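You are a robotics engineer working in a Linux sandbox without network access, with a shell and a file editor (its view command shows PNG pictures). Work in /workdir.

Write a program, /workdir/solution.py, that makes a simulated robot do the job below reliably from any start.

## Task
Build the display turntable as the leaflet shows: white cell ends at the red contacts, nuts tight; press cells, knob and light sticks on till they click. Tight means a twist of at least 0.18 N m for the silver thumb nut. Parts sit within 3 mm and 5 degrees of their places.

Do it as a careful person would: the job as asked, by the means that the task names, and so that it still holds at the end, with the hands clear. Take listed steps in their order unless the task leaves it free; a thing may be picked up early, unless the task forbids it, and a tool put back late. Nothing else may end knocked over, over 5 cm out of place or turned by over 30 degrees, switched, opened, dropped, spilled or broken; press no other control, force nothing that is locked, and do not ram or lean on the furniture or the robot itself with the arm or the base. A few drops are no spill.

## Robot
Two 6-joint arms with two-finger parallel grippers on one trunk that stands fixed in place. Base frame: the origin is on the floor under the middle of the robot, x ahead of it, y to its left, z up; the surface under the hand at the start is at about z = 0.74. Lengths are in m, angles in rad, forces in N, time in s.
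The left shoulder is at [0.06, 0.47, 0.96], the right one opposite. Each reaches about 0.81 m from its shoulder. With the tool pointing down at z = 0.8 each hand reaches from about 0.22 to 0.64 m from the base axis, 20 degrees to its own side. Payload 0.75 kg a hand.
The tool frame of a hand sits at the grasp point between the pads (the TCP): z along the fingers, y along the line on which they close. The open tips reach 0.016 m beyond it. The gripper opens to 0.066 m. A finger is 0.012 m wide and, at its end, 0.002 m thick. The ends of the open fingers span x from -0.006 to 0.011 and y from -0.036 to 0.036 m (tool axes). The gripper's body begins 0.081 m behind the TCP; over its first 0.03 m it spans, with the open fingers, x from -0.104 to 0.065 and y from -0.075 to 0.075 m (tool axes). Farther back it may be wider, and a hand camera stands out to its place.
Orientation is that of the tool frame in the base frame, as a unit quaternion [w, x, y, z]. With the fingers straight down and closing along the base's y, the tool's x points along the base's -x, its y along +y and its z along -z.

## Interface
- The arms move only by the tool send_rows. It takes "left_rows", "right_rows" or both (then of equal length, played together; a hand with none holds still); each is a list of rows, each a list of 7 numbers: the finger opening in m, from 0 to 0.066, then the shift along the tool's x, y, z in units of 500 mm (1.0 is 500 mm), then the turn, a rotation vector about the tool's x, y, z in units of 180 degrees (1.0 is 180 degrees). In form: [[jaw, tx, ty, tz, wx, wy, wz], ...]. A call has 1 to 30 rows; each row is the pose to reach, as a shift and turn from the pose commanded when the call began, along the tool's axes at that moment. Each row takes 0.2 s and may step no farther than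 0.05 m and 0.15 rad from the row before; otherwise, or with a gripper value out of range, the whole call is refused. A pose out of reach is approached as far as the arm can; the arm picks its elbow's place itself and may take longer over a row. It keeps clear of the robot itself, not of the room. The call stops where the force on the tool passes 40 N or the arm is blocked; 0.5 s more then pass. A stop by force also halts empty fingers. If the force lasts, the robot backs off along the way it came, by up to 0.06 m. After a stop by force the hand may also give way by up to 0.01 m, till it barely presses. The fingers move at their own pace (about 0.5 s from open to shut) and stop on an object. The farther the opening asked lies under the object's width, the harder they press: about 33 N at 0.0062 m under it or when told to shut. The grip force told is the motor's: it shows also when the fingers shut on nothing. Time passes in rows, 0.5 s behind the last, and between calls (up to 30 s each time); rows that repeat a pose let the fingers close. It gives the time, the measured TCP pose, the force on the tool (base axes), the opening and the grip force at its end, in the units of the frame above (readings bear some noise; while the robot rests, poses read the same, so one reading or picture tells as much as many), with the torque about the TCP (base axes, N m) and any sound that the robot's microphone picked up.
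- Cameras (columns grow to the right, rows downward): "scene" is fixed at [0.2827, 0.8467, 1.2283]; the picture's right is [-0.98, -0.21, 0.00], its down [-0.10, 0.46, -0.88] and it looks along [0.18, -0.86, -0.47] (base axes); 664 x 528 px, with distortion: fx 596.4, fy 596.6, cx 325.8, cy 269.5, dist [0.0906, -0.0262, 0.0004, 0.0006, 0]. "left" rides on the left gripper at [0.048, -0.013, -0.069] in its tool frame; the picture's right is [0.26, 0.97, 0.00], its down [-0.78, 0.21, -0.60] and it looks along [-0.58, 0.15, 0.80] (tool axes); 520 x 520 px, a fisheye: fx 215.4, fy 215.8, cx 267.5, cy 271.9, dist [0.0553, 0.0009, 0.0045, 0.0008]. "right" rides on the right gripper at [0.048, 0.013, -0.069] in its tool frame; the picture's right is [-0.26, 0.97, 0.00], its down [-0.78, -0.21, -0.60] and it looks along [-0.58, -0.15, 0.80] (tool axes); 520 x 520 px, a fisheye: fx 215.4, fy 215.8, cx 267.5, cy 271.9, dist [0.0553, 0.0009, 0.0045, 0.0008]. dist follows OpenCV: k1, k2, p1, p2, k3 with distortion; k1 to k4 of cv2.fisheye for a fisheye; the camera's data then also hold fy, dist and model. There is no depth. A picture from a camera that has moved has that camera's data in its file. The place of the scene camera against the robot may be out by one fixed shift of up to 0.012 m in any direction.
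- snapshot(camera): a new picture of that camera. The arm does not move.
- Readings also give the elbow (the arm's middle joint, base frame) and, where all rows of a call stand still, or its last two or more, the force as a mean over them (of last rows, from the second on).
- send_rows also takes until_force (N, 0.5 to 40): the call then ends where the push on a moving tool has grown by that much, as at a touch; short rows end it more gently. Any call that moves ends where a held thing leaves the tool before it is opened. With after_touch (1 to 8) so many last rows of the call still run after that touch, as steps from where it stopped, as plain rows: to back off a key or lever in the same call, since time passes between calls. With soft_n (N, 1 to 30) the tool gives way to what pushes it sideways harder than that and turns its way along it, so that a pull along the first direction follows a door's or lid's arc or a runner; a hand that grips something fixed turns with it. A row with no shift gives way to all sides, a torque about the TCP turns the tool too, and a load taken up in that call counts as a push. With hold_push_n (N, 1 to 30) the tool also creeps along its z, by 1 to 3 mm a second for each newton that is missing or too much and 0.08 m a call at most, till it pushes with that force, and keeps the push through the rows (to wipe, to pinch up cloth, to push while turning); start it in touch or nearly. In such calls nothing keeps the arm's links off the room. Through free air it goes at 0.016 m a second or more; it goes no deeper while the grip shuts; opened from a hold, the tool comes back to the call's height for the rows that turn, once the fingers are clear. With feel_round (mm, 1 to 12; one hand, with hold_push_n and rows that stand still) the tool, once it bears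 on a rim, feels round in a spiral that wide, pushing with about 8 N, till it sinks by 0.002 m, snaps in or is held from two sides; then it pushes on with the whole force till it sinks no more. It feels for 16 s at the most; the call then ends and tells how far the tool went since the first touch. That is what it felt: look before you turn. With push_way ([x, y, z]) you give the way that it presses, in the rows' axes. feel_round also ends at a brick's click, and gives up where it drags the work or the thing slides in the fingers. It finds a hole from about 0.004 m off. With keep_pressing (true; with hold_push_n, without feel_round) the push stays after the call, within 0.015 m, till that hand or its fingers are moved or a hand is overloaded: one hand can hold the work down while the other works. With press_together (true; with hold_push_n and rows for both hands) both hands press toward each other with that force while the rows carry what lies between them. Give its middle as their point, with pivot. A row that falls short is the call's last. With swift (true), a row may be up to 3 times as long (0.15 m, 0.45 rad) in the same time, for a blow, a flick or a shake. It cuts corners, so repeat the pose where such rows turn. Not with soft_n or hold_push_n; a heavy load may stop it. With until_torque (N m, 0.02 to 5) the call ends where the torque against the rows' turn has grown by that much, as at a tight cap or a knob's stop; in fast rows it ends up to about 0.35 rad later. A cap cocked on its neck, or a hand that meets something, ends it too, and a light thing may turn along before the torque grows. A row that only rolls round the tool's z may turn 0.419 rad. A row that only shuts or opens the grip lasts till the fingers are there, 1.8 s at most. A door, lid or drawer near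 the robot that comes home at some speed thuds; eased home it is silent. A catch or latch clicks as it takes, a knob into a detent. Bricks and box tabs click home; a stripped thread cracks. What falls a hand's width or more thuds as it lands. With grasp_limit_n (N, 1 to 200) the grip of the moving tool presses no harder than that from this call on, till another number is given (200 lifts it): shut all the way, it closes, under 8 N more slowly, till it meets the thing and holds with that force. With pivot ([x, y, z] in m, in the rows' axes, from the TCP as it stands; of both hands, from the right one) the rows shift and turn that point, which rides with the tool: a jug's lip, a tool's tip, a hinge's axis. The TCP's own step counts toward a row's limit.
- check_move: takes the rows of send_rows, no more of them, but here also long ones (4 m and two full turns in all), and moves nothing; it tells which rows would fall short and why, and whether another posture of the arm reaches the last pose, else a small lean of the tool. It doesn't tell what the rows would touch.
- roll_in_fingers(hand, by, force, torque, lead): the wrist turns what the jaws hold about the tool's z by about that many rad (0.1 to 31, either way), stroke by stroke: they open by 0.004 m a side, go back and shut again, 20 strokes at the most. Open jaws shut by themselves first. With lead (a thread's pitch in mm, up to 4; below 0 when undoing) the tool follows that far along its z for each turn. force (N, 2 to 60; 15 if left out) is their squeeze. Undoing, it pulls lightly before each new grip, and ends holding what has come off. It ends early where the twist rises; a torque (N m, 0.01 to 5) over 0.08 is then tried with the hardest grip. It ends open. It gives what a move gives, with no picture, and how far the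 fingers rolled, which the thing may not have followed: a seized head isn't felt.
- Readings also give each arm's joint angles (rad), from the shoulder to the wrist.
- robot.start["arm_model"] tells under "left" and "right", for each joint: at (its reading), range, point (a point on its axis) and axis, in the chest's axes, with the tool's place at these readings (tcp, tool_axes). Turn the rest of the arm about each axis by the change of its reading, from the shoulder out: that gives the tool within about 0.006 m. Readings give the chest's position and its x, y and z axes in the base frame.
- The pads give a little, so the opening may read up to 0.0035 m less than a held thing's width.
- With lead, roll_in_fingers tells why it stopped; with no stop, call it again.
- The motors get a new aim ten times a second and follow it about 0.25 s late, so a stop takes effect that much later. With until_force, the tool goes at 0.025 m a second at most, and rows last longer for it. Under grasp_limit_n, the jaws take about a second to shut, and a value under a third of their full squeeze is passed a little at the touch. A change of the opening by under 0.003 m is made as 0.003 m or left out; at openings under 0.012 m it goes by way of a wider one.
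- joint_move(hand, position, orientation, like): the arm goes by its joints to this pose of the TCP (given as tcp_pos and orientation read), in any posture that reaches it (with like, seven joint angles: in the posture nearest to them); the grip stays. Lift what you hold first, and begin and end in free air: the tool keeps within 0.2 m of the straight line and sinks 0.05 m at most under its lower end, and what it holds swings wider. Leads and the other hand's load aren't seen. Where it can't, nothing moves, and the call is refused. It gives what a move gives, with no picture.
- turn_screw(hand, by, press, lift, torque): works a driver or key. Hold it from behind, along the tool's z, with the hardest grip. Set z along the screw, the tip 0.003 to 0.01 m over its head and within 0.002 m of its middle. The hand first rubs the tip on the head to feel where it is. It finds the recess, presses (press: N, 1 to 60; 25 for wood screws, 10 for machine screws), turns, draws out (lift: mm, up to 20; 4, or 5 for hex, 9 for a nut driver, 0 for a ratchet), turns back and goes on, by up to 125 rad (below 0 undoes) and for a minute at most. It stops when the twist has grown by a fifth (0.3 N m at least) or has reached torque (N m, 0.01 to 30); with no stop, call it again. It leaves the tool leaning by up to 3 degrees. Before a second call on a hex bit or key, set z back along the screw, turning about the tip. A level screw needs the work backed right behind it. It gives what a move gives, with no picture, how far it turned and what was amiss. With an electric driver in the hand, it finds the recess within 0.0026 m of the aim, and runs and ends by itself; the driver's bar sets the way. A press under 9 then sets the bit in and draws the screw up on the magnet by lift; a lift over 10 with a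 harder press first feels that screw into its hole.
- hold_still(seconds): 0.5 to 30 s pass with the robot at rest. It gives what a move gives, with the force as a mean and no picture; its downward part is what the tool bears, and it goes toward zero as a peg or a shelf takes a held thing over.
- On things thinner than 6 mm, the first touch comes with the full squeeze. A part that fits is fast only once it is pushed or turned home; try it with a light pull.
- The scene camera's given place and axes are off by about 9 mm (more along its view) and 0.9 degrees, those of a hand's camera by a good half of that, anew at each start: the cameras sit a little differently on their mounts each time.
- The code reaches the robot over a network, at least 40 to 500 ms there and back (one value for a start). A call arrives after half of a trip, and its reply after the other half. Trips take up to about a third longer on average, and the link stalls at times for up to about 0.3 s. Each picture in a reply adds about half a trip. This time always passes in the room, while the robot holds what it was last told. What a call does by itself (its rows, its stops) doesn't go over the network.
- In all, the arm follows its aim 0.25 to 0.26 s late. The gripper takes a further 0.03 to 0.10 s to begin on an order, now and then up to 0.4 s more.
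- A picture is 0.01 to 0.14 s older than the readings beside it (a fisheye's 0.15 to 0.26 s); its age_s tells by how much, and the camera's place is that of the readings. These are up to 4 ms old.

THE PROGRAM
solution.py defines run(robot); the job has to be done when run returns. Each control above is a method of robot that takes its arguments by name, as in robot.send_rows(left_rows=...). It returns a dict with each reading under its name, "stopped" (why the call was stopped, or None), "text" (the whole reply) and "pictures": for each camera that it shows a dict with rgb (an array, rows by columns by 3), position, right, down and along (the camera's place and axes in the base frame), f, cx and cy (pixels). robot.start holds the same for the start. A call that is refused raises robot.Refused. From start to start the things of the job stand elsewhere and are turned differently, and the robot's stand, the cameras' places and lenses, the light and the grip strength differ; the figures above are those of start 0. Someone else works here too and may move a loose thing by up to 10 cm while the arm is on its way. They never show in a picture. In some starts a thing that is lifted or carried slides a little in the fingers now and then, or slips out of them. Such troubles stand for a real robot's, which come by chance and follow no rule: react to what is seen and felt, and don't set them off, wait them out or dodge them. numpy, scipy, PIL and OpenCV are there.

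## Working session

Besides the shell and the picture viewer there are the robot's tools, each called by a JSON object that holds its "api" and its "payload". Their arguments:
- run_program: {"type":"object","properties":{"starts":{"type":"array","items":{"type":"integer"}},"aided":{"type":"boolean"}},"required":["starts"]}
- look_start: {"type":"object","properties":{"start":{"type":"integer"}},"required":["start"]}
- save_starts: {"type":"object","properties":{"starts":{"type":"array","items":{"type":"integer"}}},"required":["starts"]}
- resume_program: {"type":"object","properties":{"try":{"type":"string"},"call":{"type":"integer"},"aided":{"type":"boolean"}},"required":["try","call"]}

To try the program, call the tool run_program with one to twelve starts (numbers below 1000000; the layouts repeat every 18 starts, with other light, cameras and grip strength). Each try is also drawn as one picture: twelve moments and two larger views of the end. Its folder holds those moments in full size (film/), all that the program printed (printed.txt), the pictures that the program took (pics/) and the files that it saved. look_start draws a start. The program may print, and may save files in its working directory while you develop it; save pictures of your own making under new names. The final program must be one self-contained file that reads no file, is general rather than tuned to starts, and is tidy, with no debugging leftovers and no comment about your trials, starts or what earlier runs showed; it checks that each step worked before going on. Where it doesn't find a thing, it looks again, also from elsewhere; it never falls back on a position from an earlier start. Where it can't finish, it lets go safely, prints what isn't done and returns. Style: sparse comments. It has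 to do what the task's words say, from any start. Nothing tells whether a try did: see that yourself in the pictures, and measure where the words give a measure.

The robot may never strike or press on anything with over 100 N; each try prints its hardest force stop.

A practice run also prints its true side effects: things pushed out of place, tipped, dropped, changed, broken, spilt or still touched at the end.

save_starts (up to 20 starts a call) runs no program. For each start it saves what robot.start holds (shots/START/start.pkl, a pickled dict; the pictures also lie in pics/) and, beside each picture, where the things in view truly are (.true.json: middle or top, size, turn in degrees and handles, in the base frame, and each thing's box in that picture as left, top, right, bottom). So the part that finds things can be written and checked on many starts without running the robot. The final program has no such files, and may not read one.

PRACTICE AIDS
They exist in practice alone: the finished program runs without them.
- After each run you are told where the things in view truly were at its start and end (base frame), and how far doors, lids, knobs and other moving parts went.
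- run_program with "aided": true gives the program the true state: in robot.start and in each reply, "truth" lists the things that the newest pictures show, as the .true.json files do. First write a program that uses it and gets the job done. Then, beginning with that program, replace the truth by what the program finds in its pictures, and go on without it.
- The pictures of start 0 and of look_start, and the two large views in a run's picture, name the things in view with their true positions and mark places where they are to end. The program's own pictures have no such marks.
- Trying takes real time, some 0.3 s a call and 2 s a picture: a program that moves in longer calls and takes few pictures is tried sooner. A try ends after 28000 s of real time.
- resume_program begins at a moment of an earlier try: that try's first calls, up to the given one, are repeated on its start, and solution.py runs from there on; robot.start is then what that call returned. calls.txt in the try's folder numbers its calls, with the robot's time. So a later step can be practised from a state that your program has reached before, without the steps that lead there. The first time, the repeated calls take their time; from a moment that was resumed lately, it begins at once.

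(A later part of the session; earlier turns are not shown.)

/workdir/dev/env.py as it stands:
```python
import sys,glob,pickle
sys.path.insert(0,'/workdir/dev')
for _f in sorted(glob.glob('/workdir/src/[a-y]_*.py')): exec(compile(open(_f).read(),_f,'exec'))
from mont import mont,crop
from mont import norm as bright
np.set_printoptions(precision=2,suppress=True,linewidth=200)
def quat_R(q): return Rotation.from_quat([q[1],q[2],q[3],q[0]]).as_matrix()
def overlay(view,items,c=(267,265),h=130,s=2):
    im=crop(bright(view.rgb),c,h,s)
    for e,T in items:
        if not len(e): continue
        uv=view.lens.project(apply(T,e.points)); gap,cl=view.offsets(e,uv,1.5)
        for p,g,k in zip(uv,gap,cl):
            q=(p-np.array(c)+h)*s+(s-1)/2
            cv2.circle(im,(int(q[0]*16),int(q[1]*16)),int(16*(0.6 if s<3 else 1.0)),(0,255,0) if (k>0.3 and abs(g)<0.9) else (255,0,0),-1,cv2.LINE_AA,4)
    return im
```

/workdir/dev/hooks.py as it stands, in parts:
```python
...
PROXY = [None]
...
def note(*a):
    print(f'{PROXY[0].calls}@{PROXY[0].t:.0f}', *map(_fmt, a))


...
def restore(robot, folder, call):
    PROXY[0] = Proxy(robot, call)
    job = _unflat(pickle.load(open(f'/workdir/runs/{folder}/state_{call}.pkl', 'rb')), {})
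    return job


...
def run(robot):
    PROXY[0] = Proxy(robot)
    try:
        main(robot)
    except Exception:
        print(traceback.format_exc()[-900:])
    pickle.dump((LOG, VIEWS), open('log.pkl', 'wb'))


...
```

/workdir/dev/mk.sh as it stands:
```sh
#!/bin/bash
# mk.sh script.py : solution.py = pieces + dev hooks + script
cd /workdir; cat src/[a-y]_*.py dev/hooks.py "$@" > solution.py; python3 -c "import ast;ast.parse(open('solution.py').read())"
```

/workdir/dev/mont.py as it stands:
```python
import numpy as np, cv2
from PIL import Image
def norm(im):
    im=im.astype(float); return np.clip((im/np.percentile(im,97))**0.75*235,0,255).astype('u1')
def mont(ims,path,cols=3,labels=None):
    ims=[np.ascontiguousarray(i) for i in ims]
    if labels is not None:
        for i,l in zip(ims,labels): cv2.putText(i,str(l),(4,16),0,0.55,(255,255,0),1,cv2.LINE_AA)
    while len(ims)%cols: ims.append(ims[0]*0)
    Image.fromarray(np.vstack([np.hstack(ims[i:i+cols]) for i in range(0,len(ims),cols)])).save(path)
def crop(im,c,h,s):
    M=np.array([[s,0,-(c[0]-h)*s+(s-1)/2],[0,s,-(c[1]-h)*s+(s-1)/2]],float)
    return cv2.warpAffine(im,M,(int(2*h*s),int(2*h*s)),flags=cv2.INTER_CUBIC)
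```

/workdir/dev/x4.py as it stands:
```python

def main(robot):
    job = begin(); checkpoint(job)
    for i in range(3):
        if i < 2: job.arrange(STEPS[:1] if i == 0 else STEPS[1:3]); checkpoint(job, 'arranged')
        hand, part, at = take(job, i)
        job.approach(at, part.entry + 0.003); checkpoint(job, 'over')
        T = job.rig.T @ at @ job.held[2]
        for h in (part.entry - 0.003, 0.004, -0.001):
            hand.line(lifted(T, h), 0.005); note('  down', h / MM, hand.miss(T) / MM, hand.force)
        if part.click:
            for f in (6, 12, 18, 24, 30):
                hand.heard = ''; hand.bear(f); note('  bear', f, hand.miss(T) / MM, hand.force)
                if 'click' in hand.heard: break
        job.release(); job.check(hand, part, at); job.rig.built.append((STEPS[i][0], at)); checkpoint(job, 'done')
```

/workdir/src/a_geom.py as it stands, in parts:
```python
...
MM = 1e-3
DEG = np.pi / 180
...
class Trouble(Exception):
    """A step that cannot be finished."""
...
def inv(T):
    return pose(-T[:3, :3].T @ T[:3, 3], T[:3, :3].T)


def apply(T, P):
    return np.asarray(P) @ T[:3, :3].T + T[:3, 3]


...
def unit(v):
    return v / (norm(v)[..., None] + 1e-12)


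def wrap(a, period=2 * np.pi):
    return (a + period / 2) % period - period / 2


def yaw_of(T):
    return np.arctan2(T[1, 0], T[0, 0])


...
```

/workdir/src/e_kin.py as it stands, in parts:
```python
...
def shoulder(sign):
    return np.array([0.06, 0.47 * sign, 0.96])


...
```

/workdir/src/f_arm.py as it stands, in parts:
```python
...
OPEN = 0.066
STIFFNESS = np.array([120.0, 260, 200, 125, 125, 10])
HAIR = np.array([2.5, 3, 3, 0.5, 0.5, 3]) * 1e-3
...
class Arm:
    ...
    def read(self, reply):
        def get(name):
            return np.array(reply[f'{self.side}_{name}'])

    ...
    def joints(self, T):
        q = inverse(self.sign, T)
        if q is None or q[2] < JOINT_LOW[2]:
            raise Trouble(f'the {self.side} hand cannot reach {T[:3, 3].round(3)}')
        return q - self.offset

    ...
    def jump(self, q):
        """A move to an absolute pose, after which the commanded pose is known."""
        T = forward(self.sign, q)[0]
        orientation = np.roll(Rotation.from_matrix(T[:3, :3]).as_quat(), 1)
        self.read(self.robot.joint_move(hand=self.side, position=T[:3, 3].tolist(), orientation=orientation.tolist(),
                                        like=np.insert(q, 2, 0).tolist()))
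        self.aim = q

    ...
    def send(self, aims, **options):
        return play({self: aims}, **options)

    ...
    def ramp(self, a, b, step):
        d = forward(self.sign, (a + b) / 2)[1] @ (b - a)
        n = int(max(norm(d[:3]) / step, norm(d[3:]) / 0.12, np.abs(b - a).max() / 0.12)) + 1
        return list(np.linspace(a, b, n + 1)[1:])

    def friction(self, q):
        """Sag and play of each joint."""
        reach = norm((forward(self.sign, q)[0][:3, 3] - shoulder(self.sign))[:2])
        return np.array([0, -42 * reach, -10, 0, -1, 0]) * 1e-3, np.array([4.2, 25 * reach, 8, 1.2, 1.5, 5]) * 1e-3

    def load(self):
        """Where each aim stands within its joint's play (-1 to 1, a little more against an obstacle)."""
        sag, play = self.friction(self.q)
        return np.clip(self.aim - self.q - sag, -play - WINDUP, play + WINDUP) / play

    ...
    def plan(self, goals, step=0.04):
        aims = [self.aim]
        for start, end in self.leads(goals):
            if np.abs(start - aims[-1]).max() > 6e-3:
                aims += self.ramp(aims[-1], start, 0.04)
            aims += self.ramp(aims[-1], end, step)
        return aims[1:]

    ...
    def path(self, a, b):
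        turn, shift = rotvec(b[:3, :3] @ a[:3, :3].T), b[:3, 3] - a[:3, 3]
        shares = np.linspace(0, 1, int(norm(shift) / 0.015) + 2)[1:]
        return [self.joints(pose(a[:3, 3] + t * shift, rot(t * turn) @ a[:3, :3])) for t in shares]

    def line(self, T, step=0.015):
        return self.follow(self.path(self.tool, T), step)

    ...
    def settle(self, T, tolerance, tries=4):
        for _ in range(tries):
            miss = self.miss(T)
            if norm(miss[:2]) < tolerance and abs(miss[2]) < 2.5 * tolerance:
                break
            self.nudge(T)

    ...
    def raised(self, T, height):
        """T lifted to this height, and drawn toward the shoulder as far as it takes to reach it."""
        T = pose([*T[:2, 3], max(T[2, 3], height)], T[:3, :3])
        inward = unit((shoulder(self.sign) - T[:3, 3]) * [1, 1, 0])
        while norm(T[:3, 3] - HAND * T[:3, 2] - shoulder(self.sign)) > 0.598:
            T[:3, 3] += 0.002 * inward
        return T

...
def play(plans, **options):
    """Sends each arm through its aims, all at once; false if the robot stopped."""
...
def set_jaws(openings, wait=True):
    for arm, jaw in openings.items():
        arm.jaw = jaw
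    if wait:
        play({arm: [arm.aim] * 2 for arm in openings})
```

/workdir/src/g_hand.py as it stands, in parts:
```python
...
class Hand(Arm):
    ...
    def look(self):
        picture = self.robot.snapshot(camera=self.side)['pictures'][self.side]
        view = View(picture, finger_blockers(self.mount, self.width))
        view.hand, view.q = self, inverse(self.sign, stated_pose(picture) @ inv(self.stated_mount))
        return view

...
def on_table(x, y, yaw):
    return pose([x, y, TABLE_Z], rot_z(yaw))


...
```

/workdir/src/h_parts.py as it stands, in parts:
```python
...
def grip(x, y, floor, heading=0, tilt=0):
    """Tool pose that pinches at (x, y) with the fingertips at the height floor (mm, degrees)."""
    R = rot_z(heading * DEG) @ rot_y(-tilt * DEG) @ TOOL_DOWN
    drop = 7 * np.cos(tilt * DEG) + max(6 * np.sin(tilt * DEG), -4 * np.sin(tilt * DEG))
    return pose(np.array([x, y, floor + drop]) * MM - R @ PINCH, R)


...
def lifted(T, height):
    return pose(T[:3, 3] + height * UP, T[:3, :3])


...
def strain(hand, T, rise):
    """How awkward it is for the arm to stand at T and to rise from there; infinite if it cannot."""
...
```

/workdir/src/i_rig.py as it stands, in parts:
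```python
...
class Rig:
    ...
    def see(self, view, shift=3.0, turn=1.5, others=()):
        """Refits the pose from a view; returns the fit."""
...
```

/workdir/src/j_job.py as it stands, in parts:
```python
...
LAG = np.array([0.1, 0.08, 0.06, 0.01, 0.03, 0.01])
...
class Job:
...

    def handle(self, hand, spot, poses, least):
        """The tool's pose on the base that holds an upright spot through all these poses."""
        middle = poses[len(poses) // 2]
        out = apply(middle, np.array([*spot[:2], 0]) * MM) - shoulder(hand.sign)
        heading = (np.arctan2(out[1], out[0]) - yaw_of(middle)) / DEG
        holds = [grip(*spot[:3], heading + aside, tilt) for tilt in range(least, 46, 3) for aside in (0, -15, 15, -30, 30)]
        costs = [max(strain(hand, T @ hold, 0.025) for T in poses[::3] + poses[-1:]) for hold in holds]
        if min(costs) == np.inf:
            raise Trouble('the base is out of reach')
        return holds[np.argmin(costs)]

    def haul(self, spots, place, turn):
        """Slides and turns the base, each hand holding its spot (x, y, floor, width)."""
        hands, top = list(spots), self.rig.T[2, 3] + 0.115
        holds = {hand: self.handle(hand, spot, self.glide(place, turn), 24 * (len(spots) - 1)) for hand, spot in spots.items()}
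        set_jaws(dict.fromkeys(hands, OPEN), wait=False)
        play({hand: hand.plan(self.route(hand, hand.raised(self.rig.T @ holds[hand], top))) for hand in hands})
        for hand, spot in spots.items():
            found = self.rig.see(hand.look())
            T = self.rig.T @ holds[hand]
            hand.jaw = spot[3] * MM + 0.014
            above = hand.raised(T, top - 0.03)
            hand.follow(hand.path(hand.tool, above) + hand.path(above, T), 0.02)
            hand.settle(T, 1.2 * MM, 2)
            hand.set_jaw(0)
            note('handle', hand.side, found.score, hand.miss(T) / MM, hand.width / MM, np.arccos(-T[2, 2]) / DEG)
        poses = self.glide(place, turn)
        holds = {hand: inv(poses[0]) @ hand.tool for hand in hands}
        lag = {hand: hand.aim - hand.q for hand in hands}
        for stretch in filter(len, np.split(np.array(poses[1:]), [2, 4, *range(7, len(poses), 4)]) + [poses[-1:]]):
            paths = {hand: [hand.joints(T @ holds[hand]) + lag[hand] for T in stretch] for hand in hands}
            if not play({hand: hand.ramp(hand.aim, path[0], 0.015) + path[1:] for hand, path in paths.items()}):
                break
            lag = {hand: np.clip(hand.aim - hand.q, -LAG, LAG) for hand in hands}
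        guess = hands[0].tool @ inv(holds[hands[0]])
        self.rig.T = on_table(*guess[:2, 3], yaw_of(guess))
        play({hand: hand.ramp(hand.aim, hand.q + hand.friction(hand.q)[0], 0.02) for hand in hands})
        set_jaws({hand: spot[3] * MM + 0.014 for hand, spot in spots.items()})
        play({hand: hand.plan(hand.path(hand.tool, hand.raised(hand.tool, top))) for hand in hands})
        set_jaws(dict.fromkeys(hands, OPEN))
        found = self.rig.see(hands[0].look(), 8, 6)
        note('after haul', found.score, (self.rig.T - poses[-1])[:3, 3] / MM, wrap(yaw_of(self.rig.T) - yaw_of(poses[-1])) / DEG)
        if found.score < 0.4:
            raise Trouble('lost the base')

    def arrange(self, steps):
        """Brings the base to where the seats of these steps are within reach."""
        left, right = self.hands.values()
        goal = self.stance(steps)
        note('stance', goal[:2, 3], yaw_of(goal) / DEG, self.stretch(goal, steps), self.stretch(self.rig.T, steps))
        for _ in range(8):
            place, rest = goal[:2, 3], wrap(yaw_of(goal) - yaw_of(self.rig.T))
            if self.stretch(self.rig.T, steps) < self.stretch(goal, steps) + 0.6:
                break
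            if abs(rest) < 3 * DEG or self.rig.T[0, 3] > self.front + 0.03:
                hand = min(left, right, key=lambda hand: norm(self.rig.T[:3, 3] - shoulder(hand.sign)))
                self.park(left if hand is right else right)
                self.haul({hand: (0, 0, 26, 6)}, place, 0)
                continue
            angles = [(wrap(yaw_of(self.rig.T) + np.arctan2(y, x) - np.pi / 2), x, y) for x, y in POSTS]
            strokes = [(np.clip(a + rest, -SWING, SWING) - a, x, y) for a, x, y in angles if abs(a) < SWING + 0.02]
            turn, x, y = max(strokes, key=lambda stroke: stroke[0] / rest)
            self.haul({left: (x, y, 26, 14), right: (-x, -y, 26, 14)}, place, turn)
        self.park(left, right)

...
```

{"api": "resume_program", "payload": {"try": "017_start1", "call": 28, "aided": true}}

```text
start 1: the program ran to its end; ended at 133 s after 44 calls; force stops 0; side effects: none; picture: runs/018_start1/film.png
truly, at the start (base frame, m): turntable base middle [0.556, 0.069, 0.77], turned -103.0 degrees; gear motor middle [0.485, -0.2, 0.757], turned 0.0 degrees; green gear middle [0.56, -0.122, 0.754], turned -90.0 degrees; blue gear middle [0.485, -0.122, 0.754], turned -90.0 degrees; orange gear middle [0.643, -0.122, 0.768], turned -90.0 degrees; plywood deck middle [0.555, 0.365, 0.763], turned -90.0 degrees; red wheel middle [0.39, 0.455, 0.751], turned -90.0 degrees; red wheel middle [0.39, 0.395, 0.751], turned -90.0 degrees; red wheel middle [0.39, 0.335, 0.751], turned -90.0 degrees; red wheel middle [0.39, 0.275, 0.751], turned -90.0 degrees; round platter middle [0.669, -0.299, 0.766], turned 172.0 degrees; green backdrop middle [0.673, 0.365, 0.794], turned -90.0 degrees; round cell middle [0.404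, -0.155, 0.757], turned -90.0 degrees; round cell middle [0.404, -0.255, 0.757], turned -90.0 degrees; silver thumb nut middle [0.435, 0.455, 0.752], turned -90.0 degrees; silver thumb nut middle [0.435, 0.395, 0.752], turned -90.0 degrees
truly, at the end (base frame, m): turntable base middle [0.412, 0.071, 0.77], turned -104.0 degrees; gear motor middle [0.485, -0.2, 0.757], turned 0.0 degrees; green gear middle [0.56, -0.122, 0.754], turned -90.0 degrees; blue gear middle [0.485, -0.122, 0.754], turned -90.0 degrees; orange gear middle [0.643, -0.122, 0.768], turned -90.0 degrees; plywood deck middle [0.555, 0.365, 0.763], turned -90.0 degrees; red wheel middle [0.39, 0.455, 0.751], turned -90.0 degrees; red wheel middle [0.39, 0.395, 0.751], turned -90.0 degrees; red wheel middle [0.39, 0.335, 0.751], turned -90.0 degrees; red wheel middle [0.39, 0.275, 0.751], turned -90.0 degrees; round platter middle [0.669, -0.299, 0.766], turned 172.0 degrees; green backdrop middle [0.673, 0.365, 0.794], turned -90.0 degrees; round cell middle [0.404, -0.155, 0.757], turned -90.0 degrees; round cell middle [0.404, -0.255, 0.757], turned -90.0 degrees; silver thumb nut middle [0.435, 0.455, 0.752], turned -90.0 degrees; silver thumb nut middle [0.435, 0.395, 0.752], turned -90.0 degrees
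35@82 0.823 base [554.4 79.0] -102 pin in tool [0.7 -0.5 6.9] w 5.6 None [6.4 -5.7 -0.6] [-3.2 -40.7 -3.3 -0.2 -3.9 -0.3]
37@84 0.837 base [547.7 83.4] -102 pin in tool [0.6 -0.6 7.0] w 5.6 None [15.6 -10.4 0.2] [10.9 -44.9 3.3 -4.3 3.8 13.7]
39@86 0.841 base [535.3 88.4] -103 pin in tool [0.9 -0.5 7.0] w 5.6 None [14.4 -7.8 -0.3] [30.1 -45.1 3.8 3.5 8.7 3.7]
41@88 0.853 base [519.7 89.3] -103 pin in tool [-0.1 -0.3 7.4] w 5.6 None [14.1 -3.2 -0.1] [49.0 -37.8 -7.9 10.9 11.3 3.5]
43@90 0.834 base [506.2 85.5] -103 pin in tool [-0.1 -1.6 7.4] w 5.6 None [14.3 -2.0 -0.3] [66.3 -40.2 0.6 15.6 1.4 3.8]
45@92 0.824 base [487.1 79.2] -103 pin in tool [0.0 -3.4 7.6] w 5.6 None [14.5 -2.1 -0.8] [71.6 -40.3 4.4 22.2 -1.6 -1.5]
47@97 0.833 base [484.0 77.7] -103 pin in tool [1.5 -6.4 7.2] w 5.6 None [14.5 -2.1 -0.8] [71.6 -40.3 4.4 22.2 -1.6 -1.5]
57@112 0.8 base [483.7 77.9] -103 pin in tool [1.5 -0.5 7.4] w 5.6 None [-1.7 2.9 3.2] [5.1 -12.9 -7.3 6.7 -12.0 -0.7]
59@114 0.774 base [481.6 79.4] -103 pin in tool [1.4 -0.3 7.4] w 5.6 None [15.1 -9.0 0.0] [20.2 -22.5 6.7 -5.2 8.4 -1.2]
61@116 0.8 base [465.1 86.3] -101 pin in tool [1.0 -0.2 7.6] w 5.6 None [13.6 -6.4 0.7] [39.7 -19.0 1.3 3.3 18.9 -6.3]
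63@118 0.811 base [454.2 87.1] -101 pin in tool [1.1 -0.5 7.8] w 5.6 None [14.2 -1.3 0.5] [64.9 -21.8 10.2 17.0 18.4 -6.3]
65@120 0.805 base [430.2 83.1] -103 pin in tool [1.1 -1.8 7.8] w 5.6 None [14.8 -0.9 0.6] [75.9 -16.4 4.1 18.8 19.1 -3.2]
67@122 0.785 base [416.3 80.7] -103 pin in tool [0.6 -2.9 7.9] w 5.6 None [15.7 0.4 -0.8] [87.1 -14.7 2.3 10.6 24.0 5.3]
69@128 0.777 base [409.2 77.3] -103 pin in tool [-2.2 -10.2 8.9] w 5.6 None [15.7 0.4 -0.8] [87.1 -14.7 2.3 10.6 24.0 5.3]
```

```bash
cd /workdir
python3 - <<'E'
p='src/j_job.py'; s=open(p).read()
a=s.index("    def handle(self"); b=s.index("    def haul(self")
s=s[:a]+'''    def handle(self, hand, spot, poses, least):
        """The tool's pose on the base that holds an upright spot through these poses, its pads facing the pull."""
        way, middle = [apply(T, np.array([*spot[:2], 0]) * MM) for T in poses], len(poses) // 2
        out, pull = way[middle] - shoulder(hand.sign), unit(way[middle + 1] - way[middle - 1])
        heading = (np.arctan2(out[1], out[0]) - yaw_of(poses[middle])) / DEG
        holds = [grip(*spot[:3], heading + aside, tilt) for tilt in range(least, 46, 4) for aside in range(-45, 46, 15)]
        costs = [max(strain(hand, T @ hold, 0.025) for T in poses[::4] + poses[-1:]) - 1.5 * (pull @ (poses[middle] @ hold)[:3, 1]) ** 2
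                 for hold in holds]
        if min(costs) == np.inf:
            raise Trouble('the base is out of reach')
        return holds[np.argmin(costs)]

'''+s[b:]
a=s.index("        lag = {hand: hand.aim - hand.q for hand in hands}"); b=s.index("    def arrange(self")
s=s[:a]+'''        lag = {hand: hand.aim - hand.q for hand in hands}
        guesses = [self.rig.T]
        for stretch in filter(len, np.split(np.array(poses[1:]), [2, 4, *range(7, len(poses), 3)]) + [poses[-1:]]):
            paths = {hand: [hand.joints(T @ holds[hand]) + lag[hand] for T in stretch] for hand in hands}
            held = play({hand: hand.ramp(hand.aim, path[0], 0.015) + path[1:] for hand, path in paths.items()})
            T = np.mean([hand.tool @ inv(holds[hand]) for hand in hands], 0)
            guesses.append(on_table(*T[:2, 3], yaw_of(T)))
            if not held:
                break
            lag = {hand: np.clip(hand.aim - hand.q, -LAG, LAG) for hand in hands}
        play({hand: hand.ramp(hand.aim, hand.q + hand.friction(hand.q)[0], 0.02) for hand in hands})
        set_jaws({hand: spot[3] * MM + 0.014 for hand, spot in spots.items()})
        play({hand: hand.plan(hand.path(hand.tool, hand.raised(hand.tool, top))) for hand in hands})
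        set_jaws(dict.fromkeys(hands, OPEN))
        view = hands[0].look()
        for self.rig.T in guesses[:-5:-1]:
            if self.rig.see(view, 10, 6).score > 0.5:
                note('after haul', (self.rig.T - poses[-1])[:3, 3] / MM, wrap(yaw_of(self.rig.T) - yaw_of(poses[-1])) / DEG)
                return
        raise Trouble('lost the base')

'''+s[b:]
open(p,'w').write(s)
p='src/f_arm.py'; s=open(p).read()
s=s.replace("STIFFNESS = np.array([120.0,","STIFFNESS = np.array([80.0,")
open(p,'w').write(s)
E
sed -i "s/job = begin(); checkpoint(job)/job = restore(robot, '017_start1', 28)/" dev/x4.py; dev/mk.sh dev/x4.py
```

```text
(no output)
```

{"api": "resume_program", "payload": {"try": "017_start1", "call": 28, "aided": true}}

```text
start 1: the program ran to its end; ended at 303 s after 147 calls; force stops 0; side effects: none; picture: runs/019_start1/film.png
truly, at the start (base frame, m): turntable base middle [0.556, 0.069, 0.77], turned -103.0 degrees; gear motor middle [0.485, -0.2, 0.757], turned 0.0 degrees; green gear middle [0.56, -0.122, 0.754], turned -90.0 degrees; blue gear middle [0.485, -0.122, 0.754], turned -90.0 degrees; orange gear middle [0.643, -0.122, 0.768], turned -90.0 degrees; plywood deck middle [0.555, 0.365, 0.763], turned -90.0 degrees; red wheel middle [0.39, 0.455, 0.751], turned -90.0 degrees; red wheel middle [0.39, 0.395, 0.751], turned -90.0 degrees; red wheel middle [0.39, 0.335, 0.751], turned -90.0 degrees; red wheel middle [0.39, 0.275, 0.751], turned -90.0 degrees; round platter middle [0.669, -0.299, 0.766], turned 172.0 degrees; green backdrop middle [0.673, 0.365, 0.794], turned -90.0 degrees; round cell middle [0.404, -0.155, 0.757], turned -90.0 degrees; round cell middle [0.404, -0.255, 0.757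], turned -90.0 degrees; silver thumb nut middle [0.435, 0.455, 0.752], turned -90.0 degrees; silver thumb nut middle [0.435, 0.395, 0.752], turned -90.0 degrees
truly, at the end (base frame, m): turntable base middle [0.405, 0.051, 0.77], turned 88.0 degrees; gear motor middle [0.411, 0.119, 0.759], turned 178.0 degrees; green gear middle [0.559, -0.122, 0.754], turned -90.0 degrees; blue gear middle [0.484, -0.122, 0.754], turned -90.0 degrees; orange gear middle [0.642, -0.122, 0.768], turned -90.0 degrees; plywood deck middle [0.555, 0.365, 0.763], turned -90.0 degrees; red wheel middle [0.39, 0.455, 0.751], turned -90.0 degrees; red wheel middle [0.39, 0.395, 0.751], turned -90.0 degrees; red wheel middle [0.39, 0.335, 0.751], turned -90.0 degrees; red wheel middle [0.39, 0.275, 0.751], turned -90.0 degrees; round platter middle [0.668, -0.299, 0.766], turned 172.0 degrees; green backdrop middle [0.673, 0.365, 0.794], turned -90.0 degrees; round cell middle [0.38, -0.016, 0.763], turned 88.0 degrees; round cell middle [0.424, -0.018, 0.771], turned 88.0 degrees; silver thumb nut middle [0.435, 0.455, 0.752], turned -90.0 degrees; silver thumb nut middle [0.435, 0.395, 0.752], turned -90.0 degrees
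28@0 stance [0.406 0.0601] -90 0.0647 8.18
34@83 handle left 0.764 [-0.3 -0.1 -0.9] 5.6 20
48@100 after haul [0.2 2.0 0.5] -3.97
== checkpoint 49 t=104 arranged
51@108 pick motor 0.719 161 [0.7 -1.4 -1.1] [0.3 0.1 1.1] lean 6
55@113   gripped [0.4 0.5 -0.3] 27
58@118   in hand 0.599 144 [-0.8 0.3 2.2] [-0.3 0.3 -0.3]
63@124   over seat 0.758 [2.4 -1.0 -1.6] [-0.5 -1.1 -2.2]
== checkpoint 63 t=124 over
64@125   down 4.5 [-0.5 -0.2 6.2] [-5.9 -10.3 1.4]
65@126   down 4 [0.2 0.7 6.1] [-2.4 -5.0 3.6]
66@128   down -1 [1.4 0.0 -0.1] [-6.3 -10.6 5.1]
71@133   check 0.764 0.833 154 [-0.2 1.1 -0.3] [0.7 0.0 -0.1]
== checkpoint 71 t=133 done
71@133 stance [0.406 0.0615] 89 0.412 27.9
77@146 handle left 0.829 [0.9 -0.1 -0.4] 13.6 23.8
82@152 handle right 0.723 [0.7 -0.7 -0.6] 13.6 23.8
97@173 after haul [3.1 -0.7 -0.2] 2.01
102@184 handle left 0.788 [-0.7 0.6 -1.1] 13.6 24
105@188 handle right 0.792 [-0.1 -1.2 -2.2] 13.6 27.9
121@210 after haul [-3.1 -2.4 -0.1] -0.26
== checkpoint 122 t=215 arranged
124@221 pick cell 0.536 93 [-0.3 -0.8 -2.5] [0.6 -0.0 -0.0] lean 0
127@225   gripped [0.1 -0.0 -1.0] 24.2
131@235   in hand 0.78 59 [-1.1 0.4 0.0] [0.0 2.7 0.1]
135@240   over seat 0.785 [-1.6 -0.9 -2.6] [0.4 0.0 0.6]
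== checkpoint 135 t=240 over
136@242   down 14.6 [0.7 -0.8 14.9] [1.7 0.5 0.4]
137@243   down 4 [0.6 -1.9 7.6] [-3.5 -4.7 6.2]
138@245   down -1 [-0.1 -1.5 3.0] [-9.2 -14.2 10.8]
139@246   bear 6 [-0.4 -1.7 1.8] [1.9 1.6 7.4]
140@248   bear 12 [-0.5 -1.9 0.9] [-1.3 -3.3 13.6]
141@249   bear 18 [-0.5 -2.0 -2.2] [3.3 5.5 16.2]
142@250   bear 24 [-0.6 -2.0 -5.2] [2.9 3.6 22.7]
143@252   bear 30 [-1.0 -3.4 -10.0] [-1.7 -2.8 28.6]
148@257   check 0.756 0.923 72 [0.1 -0.3 -1.0] [-0.0 3.6 0.3]
== checkpoint 148 t=257 done
151@266 pick cell 0.498 92 [-0.2 -1.5 -2.4] [0.5 -0.0 0.4] lean 0
153@270   gripped [0.8 -0.0 -0.8] 24.2
157@280   in hand 0.665 54 [-0.8 0.4 -0.3] [0.0 -0.1 0.8]
162@286   over seat 0.649 [1.4 -0.1 -1.3] [1.1 2.1 4.1]
== checkpoint 162 t=286 over
163@288   down 14.6 [0.9 1.4 17.5] [0.2 1.8 4.5]
164@289   down 4 [2.4 0.1 11.9] [-6.6 -7.8 12.0]
165@291   down -1 [2.4 0.4 11.6] [-8.0 -10.8 19.5]
166@292   bear 6 [2.3 0.3 11.3] [-2.5 -3.0 12.9]
167@294   bear 12 [2.1 0.1 11.2] [2.1 3.3 17.3]
168@295   bear 18 [-0.5 -1.5 4.7] [3.4 4.8 18.0]
169@296   bear 24 [-0.4 -1.5 3.1] [4.2 5.7 22.9]
170@298   bear 30 [0.0 -4.9 -8.6] [7.6 7.3 21.2]
175@303   check 0.709 0.576 77 [0.4 0.0 6.5] [0.4 -5.1 -3.6]
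== checkpoint 175 t=303 done
```

```bash
cd /workdir/dev && python3 lv.py 019 58 71 131 148 157 175 h=110 s=2.4 "c=(267,230)"
```

```text
(no output)
```

View /workdir/dev/m1.png

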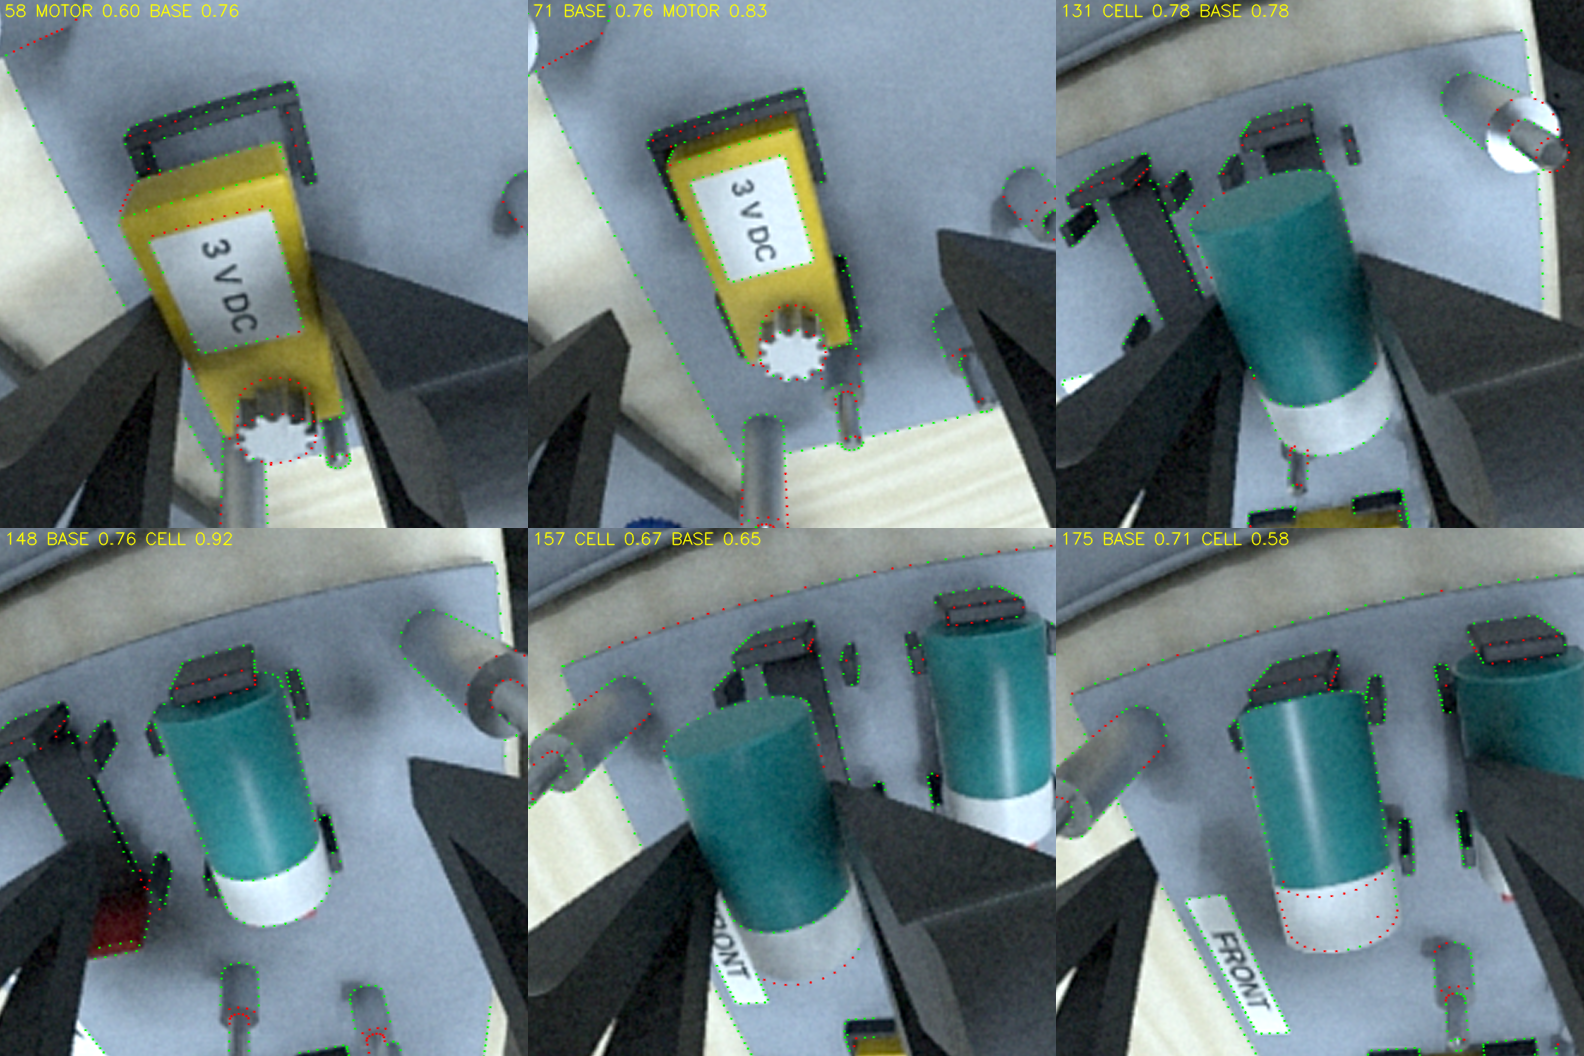

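```bash
cd /workdir
cat >> dev/hooks.py <<'E'


MOVES = []
_play = play


def play(plans, **k):
    before = {a: (a.q.copy(), a.aim.copy()) for a in plans}
    ok = _play(plans, **k)
    for a in plans:
        MOVES.append(dict(call=PROXY[0].calls, t=PROXY[0].t, side=a.side, q0=before[a][0], aim0=before[a][1], aims=np.array(plans[a]), q=a.q.copy(), ok=ok,
                          force=a.force, torque=a.torque, w=a.width, offset=a.offset))
    return ok
E
sed -i "s/    pickle.dump((LOG, VIEWS), open('log.pkl', 'wb'))/    pickle.dump((LOG, VIEWS), open('log.pkl', 'wb')); pickle.dump(MOVES, open('moves.pkl', 'wb'))/" dev/hooks.py
cat > dev/x5.py <<'E'

def main(robot):
    job = restore(robot, '019_start1', 162)
    hand = job.hands['right']; hand.line(lifted(hand.tool, 0.03)); rng = np.random.default_rng(0)
    # staircases on single joints, 1.5 mrad a step
    for j in (0, 1, 2, 3, 4, 5):
        n = {0: 10, 1: 16, 2: 14, 3: 10, 4: 12, 5: 10}[j]; d = {1: 2.5e-3, 2: 2e-3, 5: 2.5e-3}.get(j, 1.5e-3)
        for sg in [1] * n + [-1] * (n + n // 2):
            hand.send([hand.aim + sg * d * np.eye(6)[j]])
E
dev/mk.sh dev/x5.py
```

```text
(no output)
```

{"api": "resume_program", "payload": {"try": "019_start1", "call": 162, "aided": true}}

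```text
start 1: the program ran to its end; ended at 461 s after 181 calls; force stops 0; side effects: tt cell1 is still touched; picture: runs/020_start1/film.png
truly, at the start (base frame, m): turntable base middle [0.556, 0.069, 0.77], turned -103.0 degrees; gear motor middle [0.485, -0.2, 0.757], turned 0.0 degrees; green gear middle [0.56, -0.122, 0.754], turned -90.0 degrees; blue gear middle [0.485, -0.122, 0.754], turned -90.0 degrees; orange gear middle [0.643, -0.122, 0.768], turned -90.0 degrees; plywood deck middle [0.555, 0.365, 0.763], turned -90.0 degrees; red wheel middle [0.39, 0.455, 0.751], turned -90.0 degrees; red wheel middle [0.39, 0.395, 0.751], turned -90.0 degrees; red wheel middle [0.39, 0.335, 0.751], turned -90.0 degrees; red wheel middle [0.39, 0.275, 0.751], turned -90.0 degrees; round platter middle [0.669, -0.299, 0.766], turned 172.0 degrees; green backdrop middle [0.673, 0.365, 0.794], turned -90.0 degrees; round cell middle [0.404, -0.155, 0.757], turned -90.0 degrees; round cell middle [0.404, -0.255, 0.757], turned -90.0 degrees; silver thumb nut middle [0.435, 0.455, 0.752], turned -90.0 degrees; silver thumb nut middle [0.435, 0.395, 0.752], turned -90.0 degrees
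truly, at the end (base frame, m): turntable base middle [0.405, 0.051, 0.77], turned 88.0 degrees; gear motor middle [0.411, 0.118, 0.759], turned 178.0 degrees; green gear middle [0.559, -0.122, 0.754], turned -90.0 degrees; blue gear middle [0.484, -0.122, 0.754], turned -90.0 degrees; orange gear middle [0.642, -0.122, 0.768], turned -90.0 degrees; plywood deck middle [0.555, 0.365, 0.763], turned -90.0 degrees; red wheel middle [0.39, 0.455, 0.751], turned -90.0 degrees; red wheel middle [0.39, 0.395, 0.751], turned -90.0 degrees; red wheel middle [0.39, 0.335, 0.751], turned -90.0 degrees; red wheel middle [0.39, 0.275, 0.751], turned -90.0 degrees; round platter middle [0.668, -0.299, 0.766], turned 172.0 degrees; green backdrop middle [0.673, 0.365, 0.794], turned -90.0 degrees; round cell middle [0.381, -0.017, 0.77], turned 89.0 degrees; round cell middle [0.441, -0.008, 0.851], turned 89.0 degrees; silver thumb nut middle [0.435, 0.455, 0.752], turned -90.0 degrees; silver thumb nut middle [0.435, 0.395, 0.752], turned -90.0 degrees
```

```bash
cd /workdir && cat > dev/plot.py <<'E'
import numpy as np, cv2
COL=[(255,0,0),(0,150,0),(0,0,255),(200,140,0),(160,0,160),(0,160,160),(0,0,0),(120,120,120)]
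def plot(series,w=520,h=300,title='',dots=True,lines=True,ylim=None):
    im=np.full((h,w,3),255,'u1'); X=np.concatenate([np.asarray(s[0],float) for s in series]); Y=np.concatenate([np.asarray(s[1],float) for s in series])
    x0,x1=X.min(),X.max()+1e-9; y0,y1=ylim or (Y.min(),Y.max()+1e-9)
    px=lambda x,y:(int(45+(x-x0)/(x1-x0)*(w-55)),int(h-20-(y-y0)/(y1-y0)*(h-40)))
    def ticks(a,b):
        s=10**np.floor(np.log10((b-a)/3)); s*= (5 if (b-a)/s>15 else 2 if (b-a)/s>8 else 1); return np.arange(np.ceil(a/s),np.floor(b/s)+1)*s
    for t in ticks(y0,y1): cv2.line(im,px(x0,t),px(x1,t),(225,225,225) if abs(t)>1e-12 else (150,150,150)); cv2.putText(im,f'{t:.4g}',(2,px(x0,t)[1]+4),0,0.38,(0,0,0))
    for t in ticks(x0,x1): cv2.line(im,px(t,y0),px(t,y1),(225,225,225)); cv2.putText(im,f'{t:.4g}',(px(t,y0)[0]-10,h-5),0,0.38,(0,0,0))
    for (x,y),c in zip(series,COL*4):
        P=[px(a,b) for a,b in zip(x,y)]
        if lines: cv2.polylines(im,[np.array(P)],False,c,1,cv2.LINE_AA)
        if dots:
            for p in P: cv2.circle(im,p,2,c,-1)
    cv2.putText(im,title,(50,13),0,0.45,(0,0,0)); return im
E
cd dev && python3 - <<'E'
from env import *
from plot import plot
M=pickle.load(open(sorted(glob.glob('/workdir/runs/*/moves.pkl'))[-1],'rb'))
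A=np.array([m['aims'][-1] for m in M])*1e3; Q=np.array([m['q'] for m in M])*1e3; n=np.arange(len(M))
mont([plot([(n,A[:,j]-A[0,j]),(n,Q[:,j]-A[0,j])],780,330,f'joint {j}: aim red, q green') for j in range(6)],'m1.png',2)
print(Q[0]/1e3)
E
```

```text
[ 0.97  0.96  0.81 -0.21  1.31 -0.6 ]
```

View /workdir/dev/m1.png

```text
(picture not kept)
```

```bash
cd /workdir
cat > dev/x5.py <<'E'

def main(robot):
    job = restore(robot, '019_start1', 162)
    hand = job.hands['right']; hand.line(lifted(hand.tool, 0.03))
    for j in (0, 1, 2, 4):
        n = {0: 8, 1: 14, 2: 12, 3: 10, 4: 8, 5: 10}[j]; d = {1: 3e-3, 2: 2.5e-3, 5: 2.5e-3}.get(j, 2e-3)
        for sg in [1] * n + [-1] * (n + n // 2):
            a = hand.aim + sg * d * np.eye(6)[j]; hand.jump(a)
            MOVES.append(dict(aims=[a], q=hand.q, t=PROXY[0].t, force=hand.force, torque=hand.torque))
    print(PROXY[0].last['text'])
E
dev/mk.sh dev/x5.py; cd dev; python3 - <<'E'
from lv import *
LOG,V=load('019')
for k,v in V.items():
    print(k,[(t['centre'],t['tilt'],t['foot_top_z']) for t in v['truth'] if t['name']=='round cell' and t['centre'][1]>-0.1])
E
```

```text
31 []
48 []
51 []
58 []
71 []
73 []
78 []
97 []
99 []
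103 []
121 []
124 []
131 [([0.382, -0.015, 0.796], 3, [0.782, 0.81])]
148 [([0.38, -0.016, 0.763], 11, [0.748, 0.778])]
151 [([0.38, -0.016, 0.763], 11, [0.748, 0.778])]
157 [([0.38, -0.016, 0.763], 11, [0.748, 0.778]), ([0.427, -0.015, 0.794], 3, [0.78, 0.808])]
175 [([0.38, -0.016, 0.763], 11, [0.748, 0.778]), ([0.424, -0.018, 0.771], 23, [0.749, 0.794])]
```

{"api": "resume_program", "payload": {"try": "019_start1", "call": 162, "aided": true}}

```text
start 1: the program ran to its end; ended at 388 s after 106 calls; force stops 0; side effects: tt cell1 is still touched; picture: runs/021_start1/film.png
truly, at the start (base frame, m): turntable base middle [0.556, 0.069, 0.77], turned -103.0 degrees; gear motor middle [0.485, -0.2, 0.757], turned 0.0 degrees; green gear middle [0.56, -0.122, 0.754], turned -90.0 degrees; blue gear middle [0.485, -0.122, 0.754], turned -90.0 degrees; orange gear middle [0.643, -0.122, 0.768], turned -90.0 degrees; plywood deck middle [0.555, 0.365, 0.763], turned -90.0 degrees; red wheel middle [0.39, 0.455, 0.751], turned -90.0 degrees; red wheel middle [0.39, 0.395, 0.751], turned -90.0 degrees; red wheel middle [0.39, 0.335, 0.751], turned -90.0 degrees; red wheel middle [0.39, 0.275, 0.751], turned -90.0 degrees; round platter middle [0.669, -0.299, 0.766], turned 172.0 degrees; green backdrop middle [0.673, 0.365, 0.794], turned -90.0 degrees; round cell middle [0.404, -0.155, 0.757], turned -90.0 degrees; round cell middle [0.404, -0.255, 0.757], turned -90.0 degrees; silver thumb nut middle [0.435, 0.455, 0.752], turned -90.0 degrees; silver thumb nut middle [0.435, 0.395, 0.752], turned -90.0 degrees
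truly, at the end (base frame, m): turntable base middle [0.405, 0.051, 0.77], turned 88.0 degrees; gear motor middle [0.411, 0.118, 0.759], turned 178.0 degrees; green gear middle [0.559, -0.122, 0.754], turned -90.0 degrees; blue gear middle [0.484, -0.122, 0.754], turned -90.0 degrees; orange gear middle [0.642, -0.122, 0.768], turned -90.0 degrees; plywood deck middle [0.555, 0.365, 0.763], turned -90.0 degrees; red wheel middle [0.39, 0.455, 0.751], turned -90.0 degrees; red wheel middle [0.39, 0.395, 0.751], turned -90.0 degrees; red wheel middle [0.39, 0.335, 0.751], turned -90.0 degrees; red wheel middle [0.39, 0.275, 0.751], turned -90.0 degrees; round platter middle [0.668, -0.299, 0.766], turned 172.0 degrees; green backdrop middle [0.673, 0.365, 0.794], turned -90.0 degrees; round cell middle [0.381, -0.017, 0.77], turned 89.0 degrees; round cell middle [0.439, -0.008, 0.849], turned 89.0 degrees; silver thumb nut middle [0.435, 0.455, 0.752], turned -90.0 degrees; silver thumb nut middle [0.435, 0.395, 0.752], turned -90.0 degrees
t: 387.7
left_tcp_pos: [0.3042, 0.3889, 0.9514]
left_orientation: [0.021, 0.133, 0.991, -0.026]
left_wrist_force: [-0.3, -0.7, -0.4]
left_wrist_torque: [-0.02, -0.04, -0.03]
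left_grip_width: 0.0657
left_grasp_force: 0.1
left_joint angles: [0.286, -0.295, 0.0, 2.255, 0.051, 1.134, -0.002]
left_elbow: [0.0311, 0.4789, 1.264]
right_tcp_pos: [0.4393, -0.0026, 0.8594]
right_orientation: [-0.085, 0.711, -0.692, 0.088]
right_wrist_force: [5.6, 8.1, 0.1]
right_wrist_torque: [-0.13, 0.02, -0.02]
right_grip_width: 0.0242
right_grasp_force: 31.2
right_joint angles: [0.955, 0.925, 0.0, 0.778, -0.208, 1.3, -0.602]
right_elbow: [0.2191, -0.2449, 1.0931]
chest position: [0.0001, 0.0002, 0.96]
chest axes: [[1.0, 0.0, 0.0], [0.0, 1.0, 0.0], [0.0, 0.0, 1.0]]
```

```bash
cd /workdir/dev && cat > pm.py <<'E'
from env import *
from plot import plot
M=pickle.load(open(sorted(glob.glob('/workdir/runs/*/moves.pkl'))[-1],'rb'))
A=np.array([m['aims'][-1] for m in M])*1e3; Q=np.array([m['q'] for m in M])*1e3; n=np.arange(len(M))
mont([plot([(n,A[:,j]-A[0,j]),(n,Q[:,j]-A[0,j])],700,280,f'joint {j}: aim red, q green') for j in range(6)],'m1.png',2)
print(Q[0]/1e3,np.diff([m['t'] for m in M])[:5])
E
python3 pm.py
```

```text
[ 0.97  0.96  0.81 -0.21  1.31 -0.6 ] [1.  1.  0.9 1.  0.9]
```

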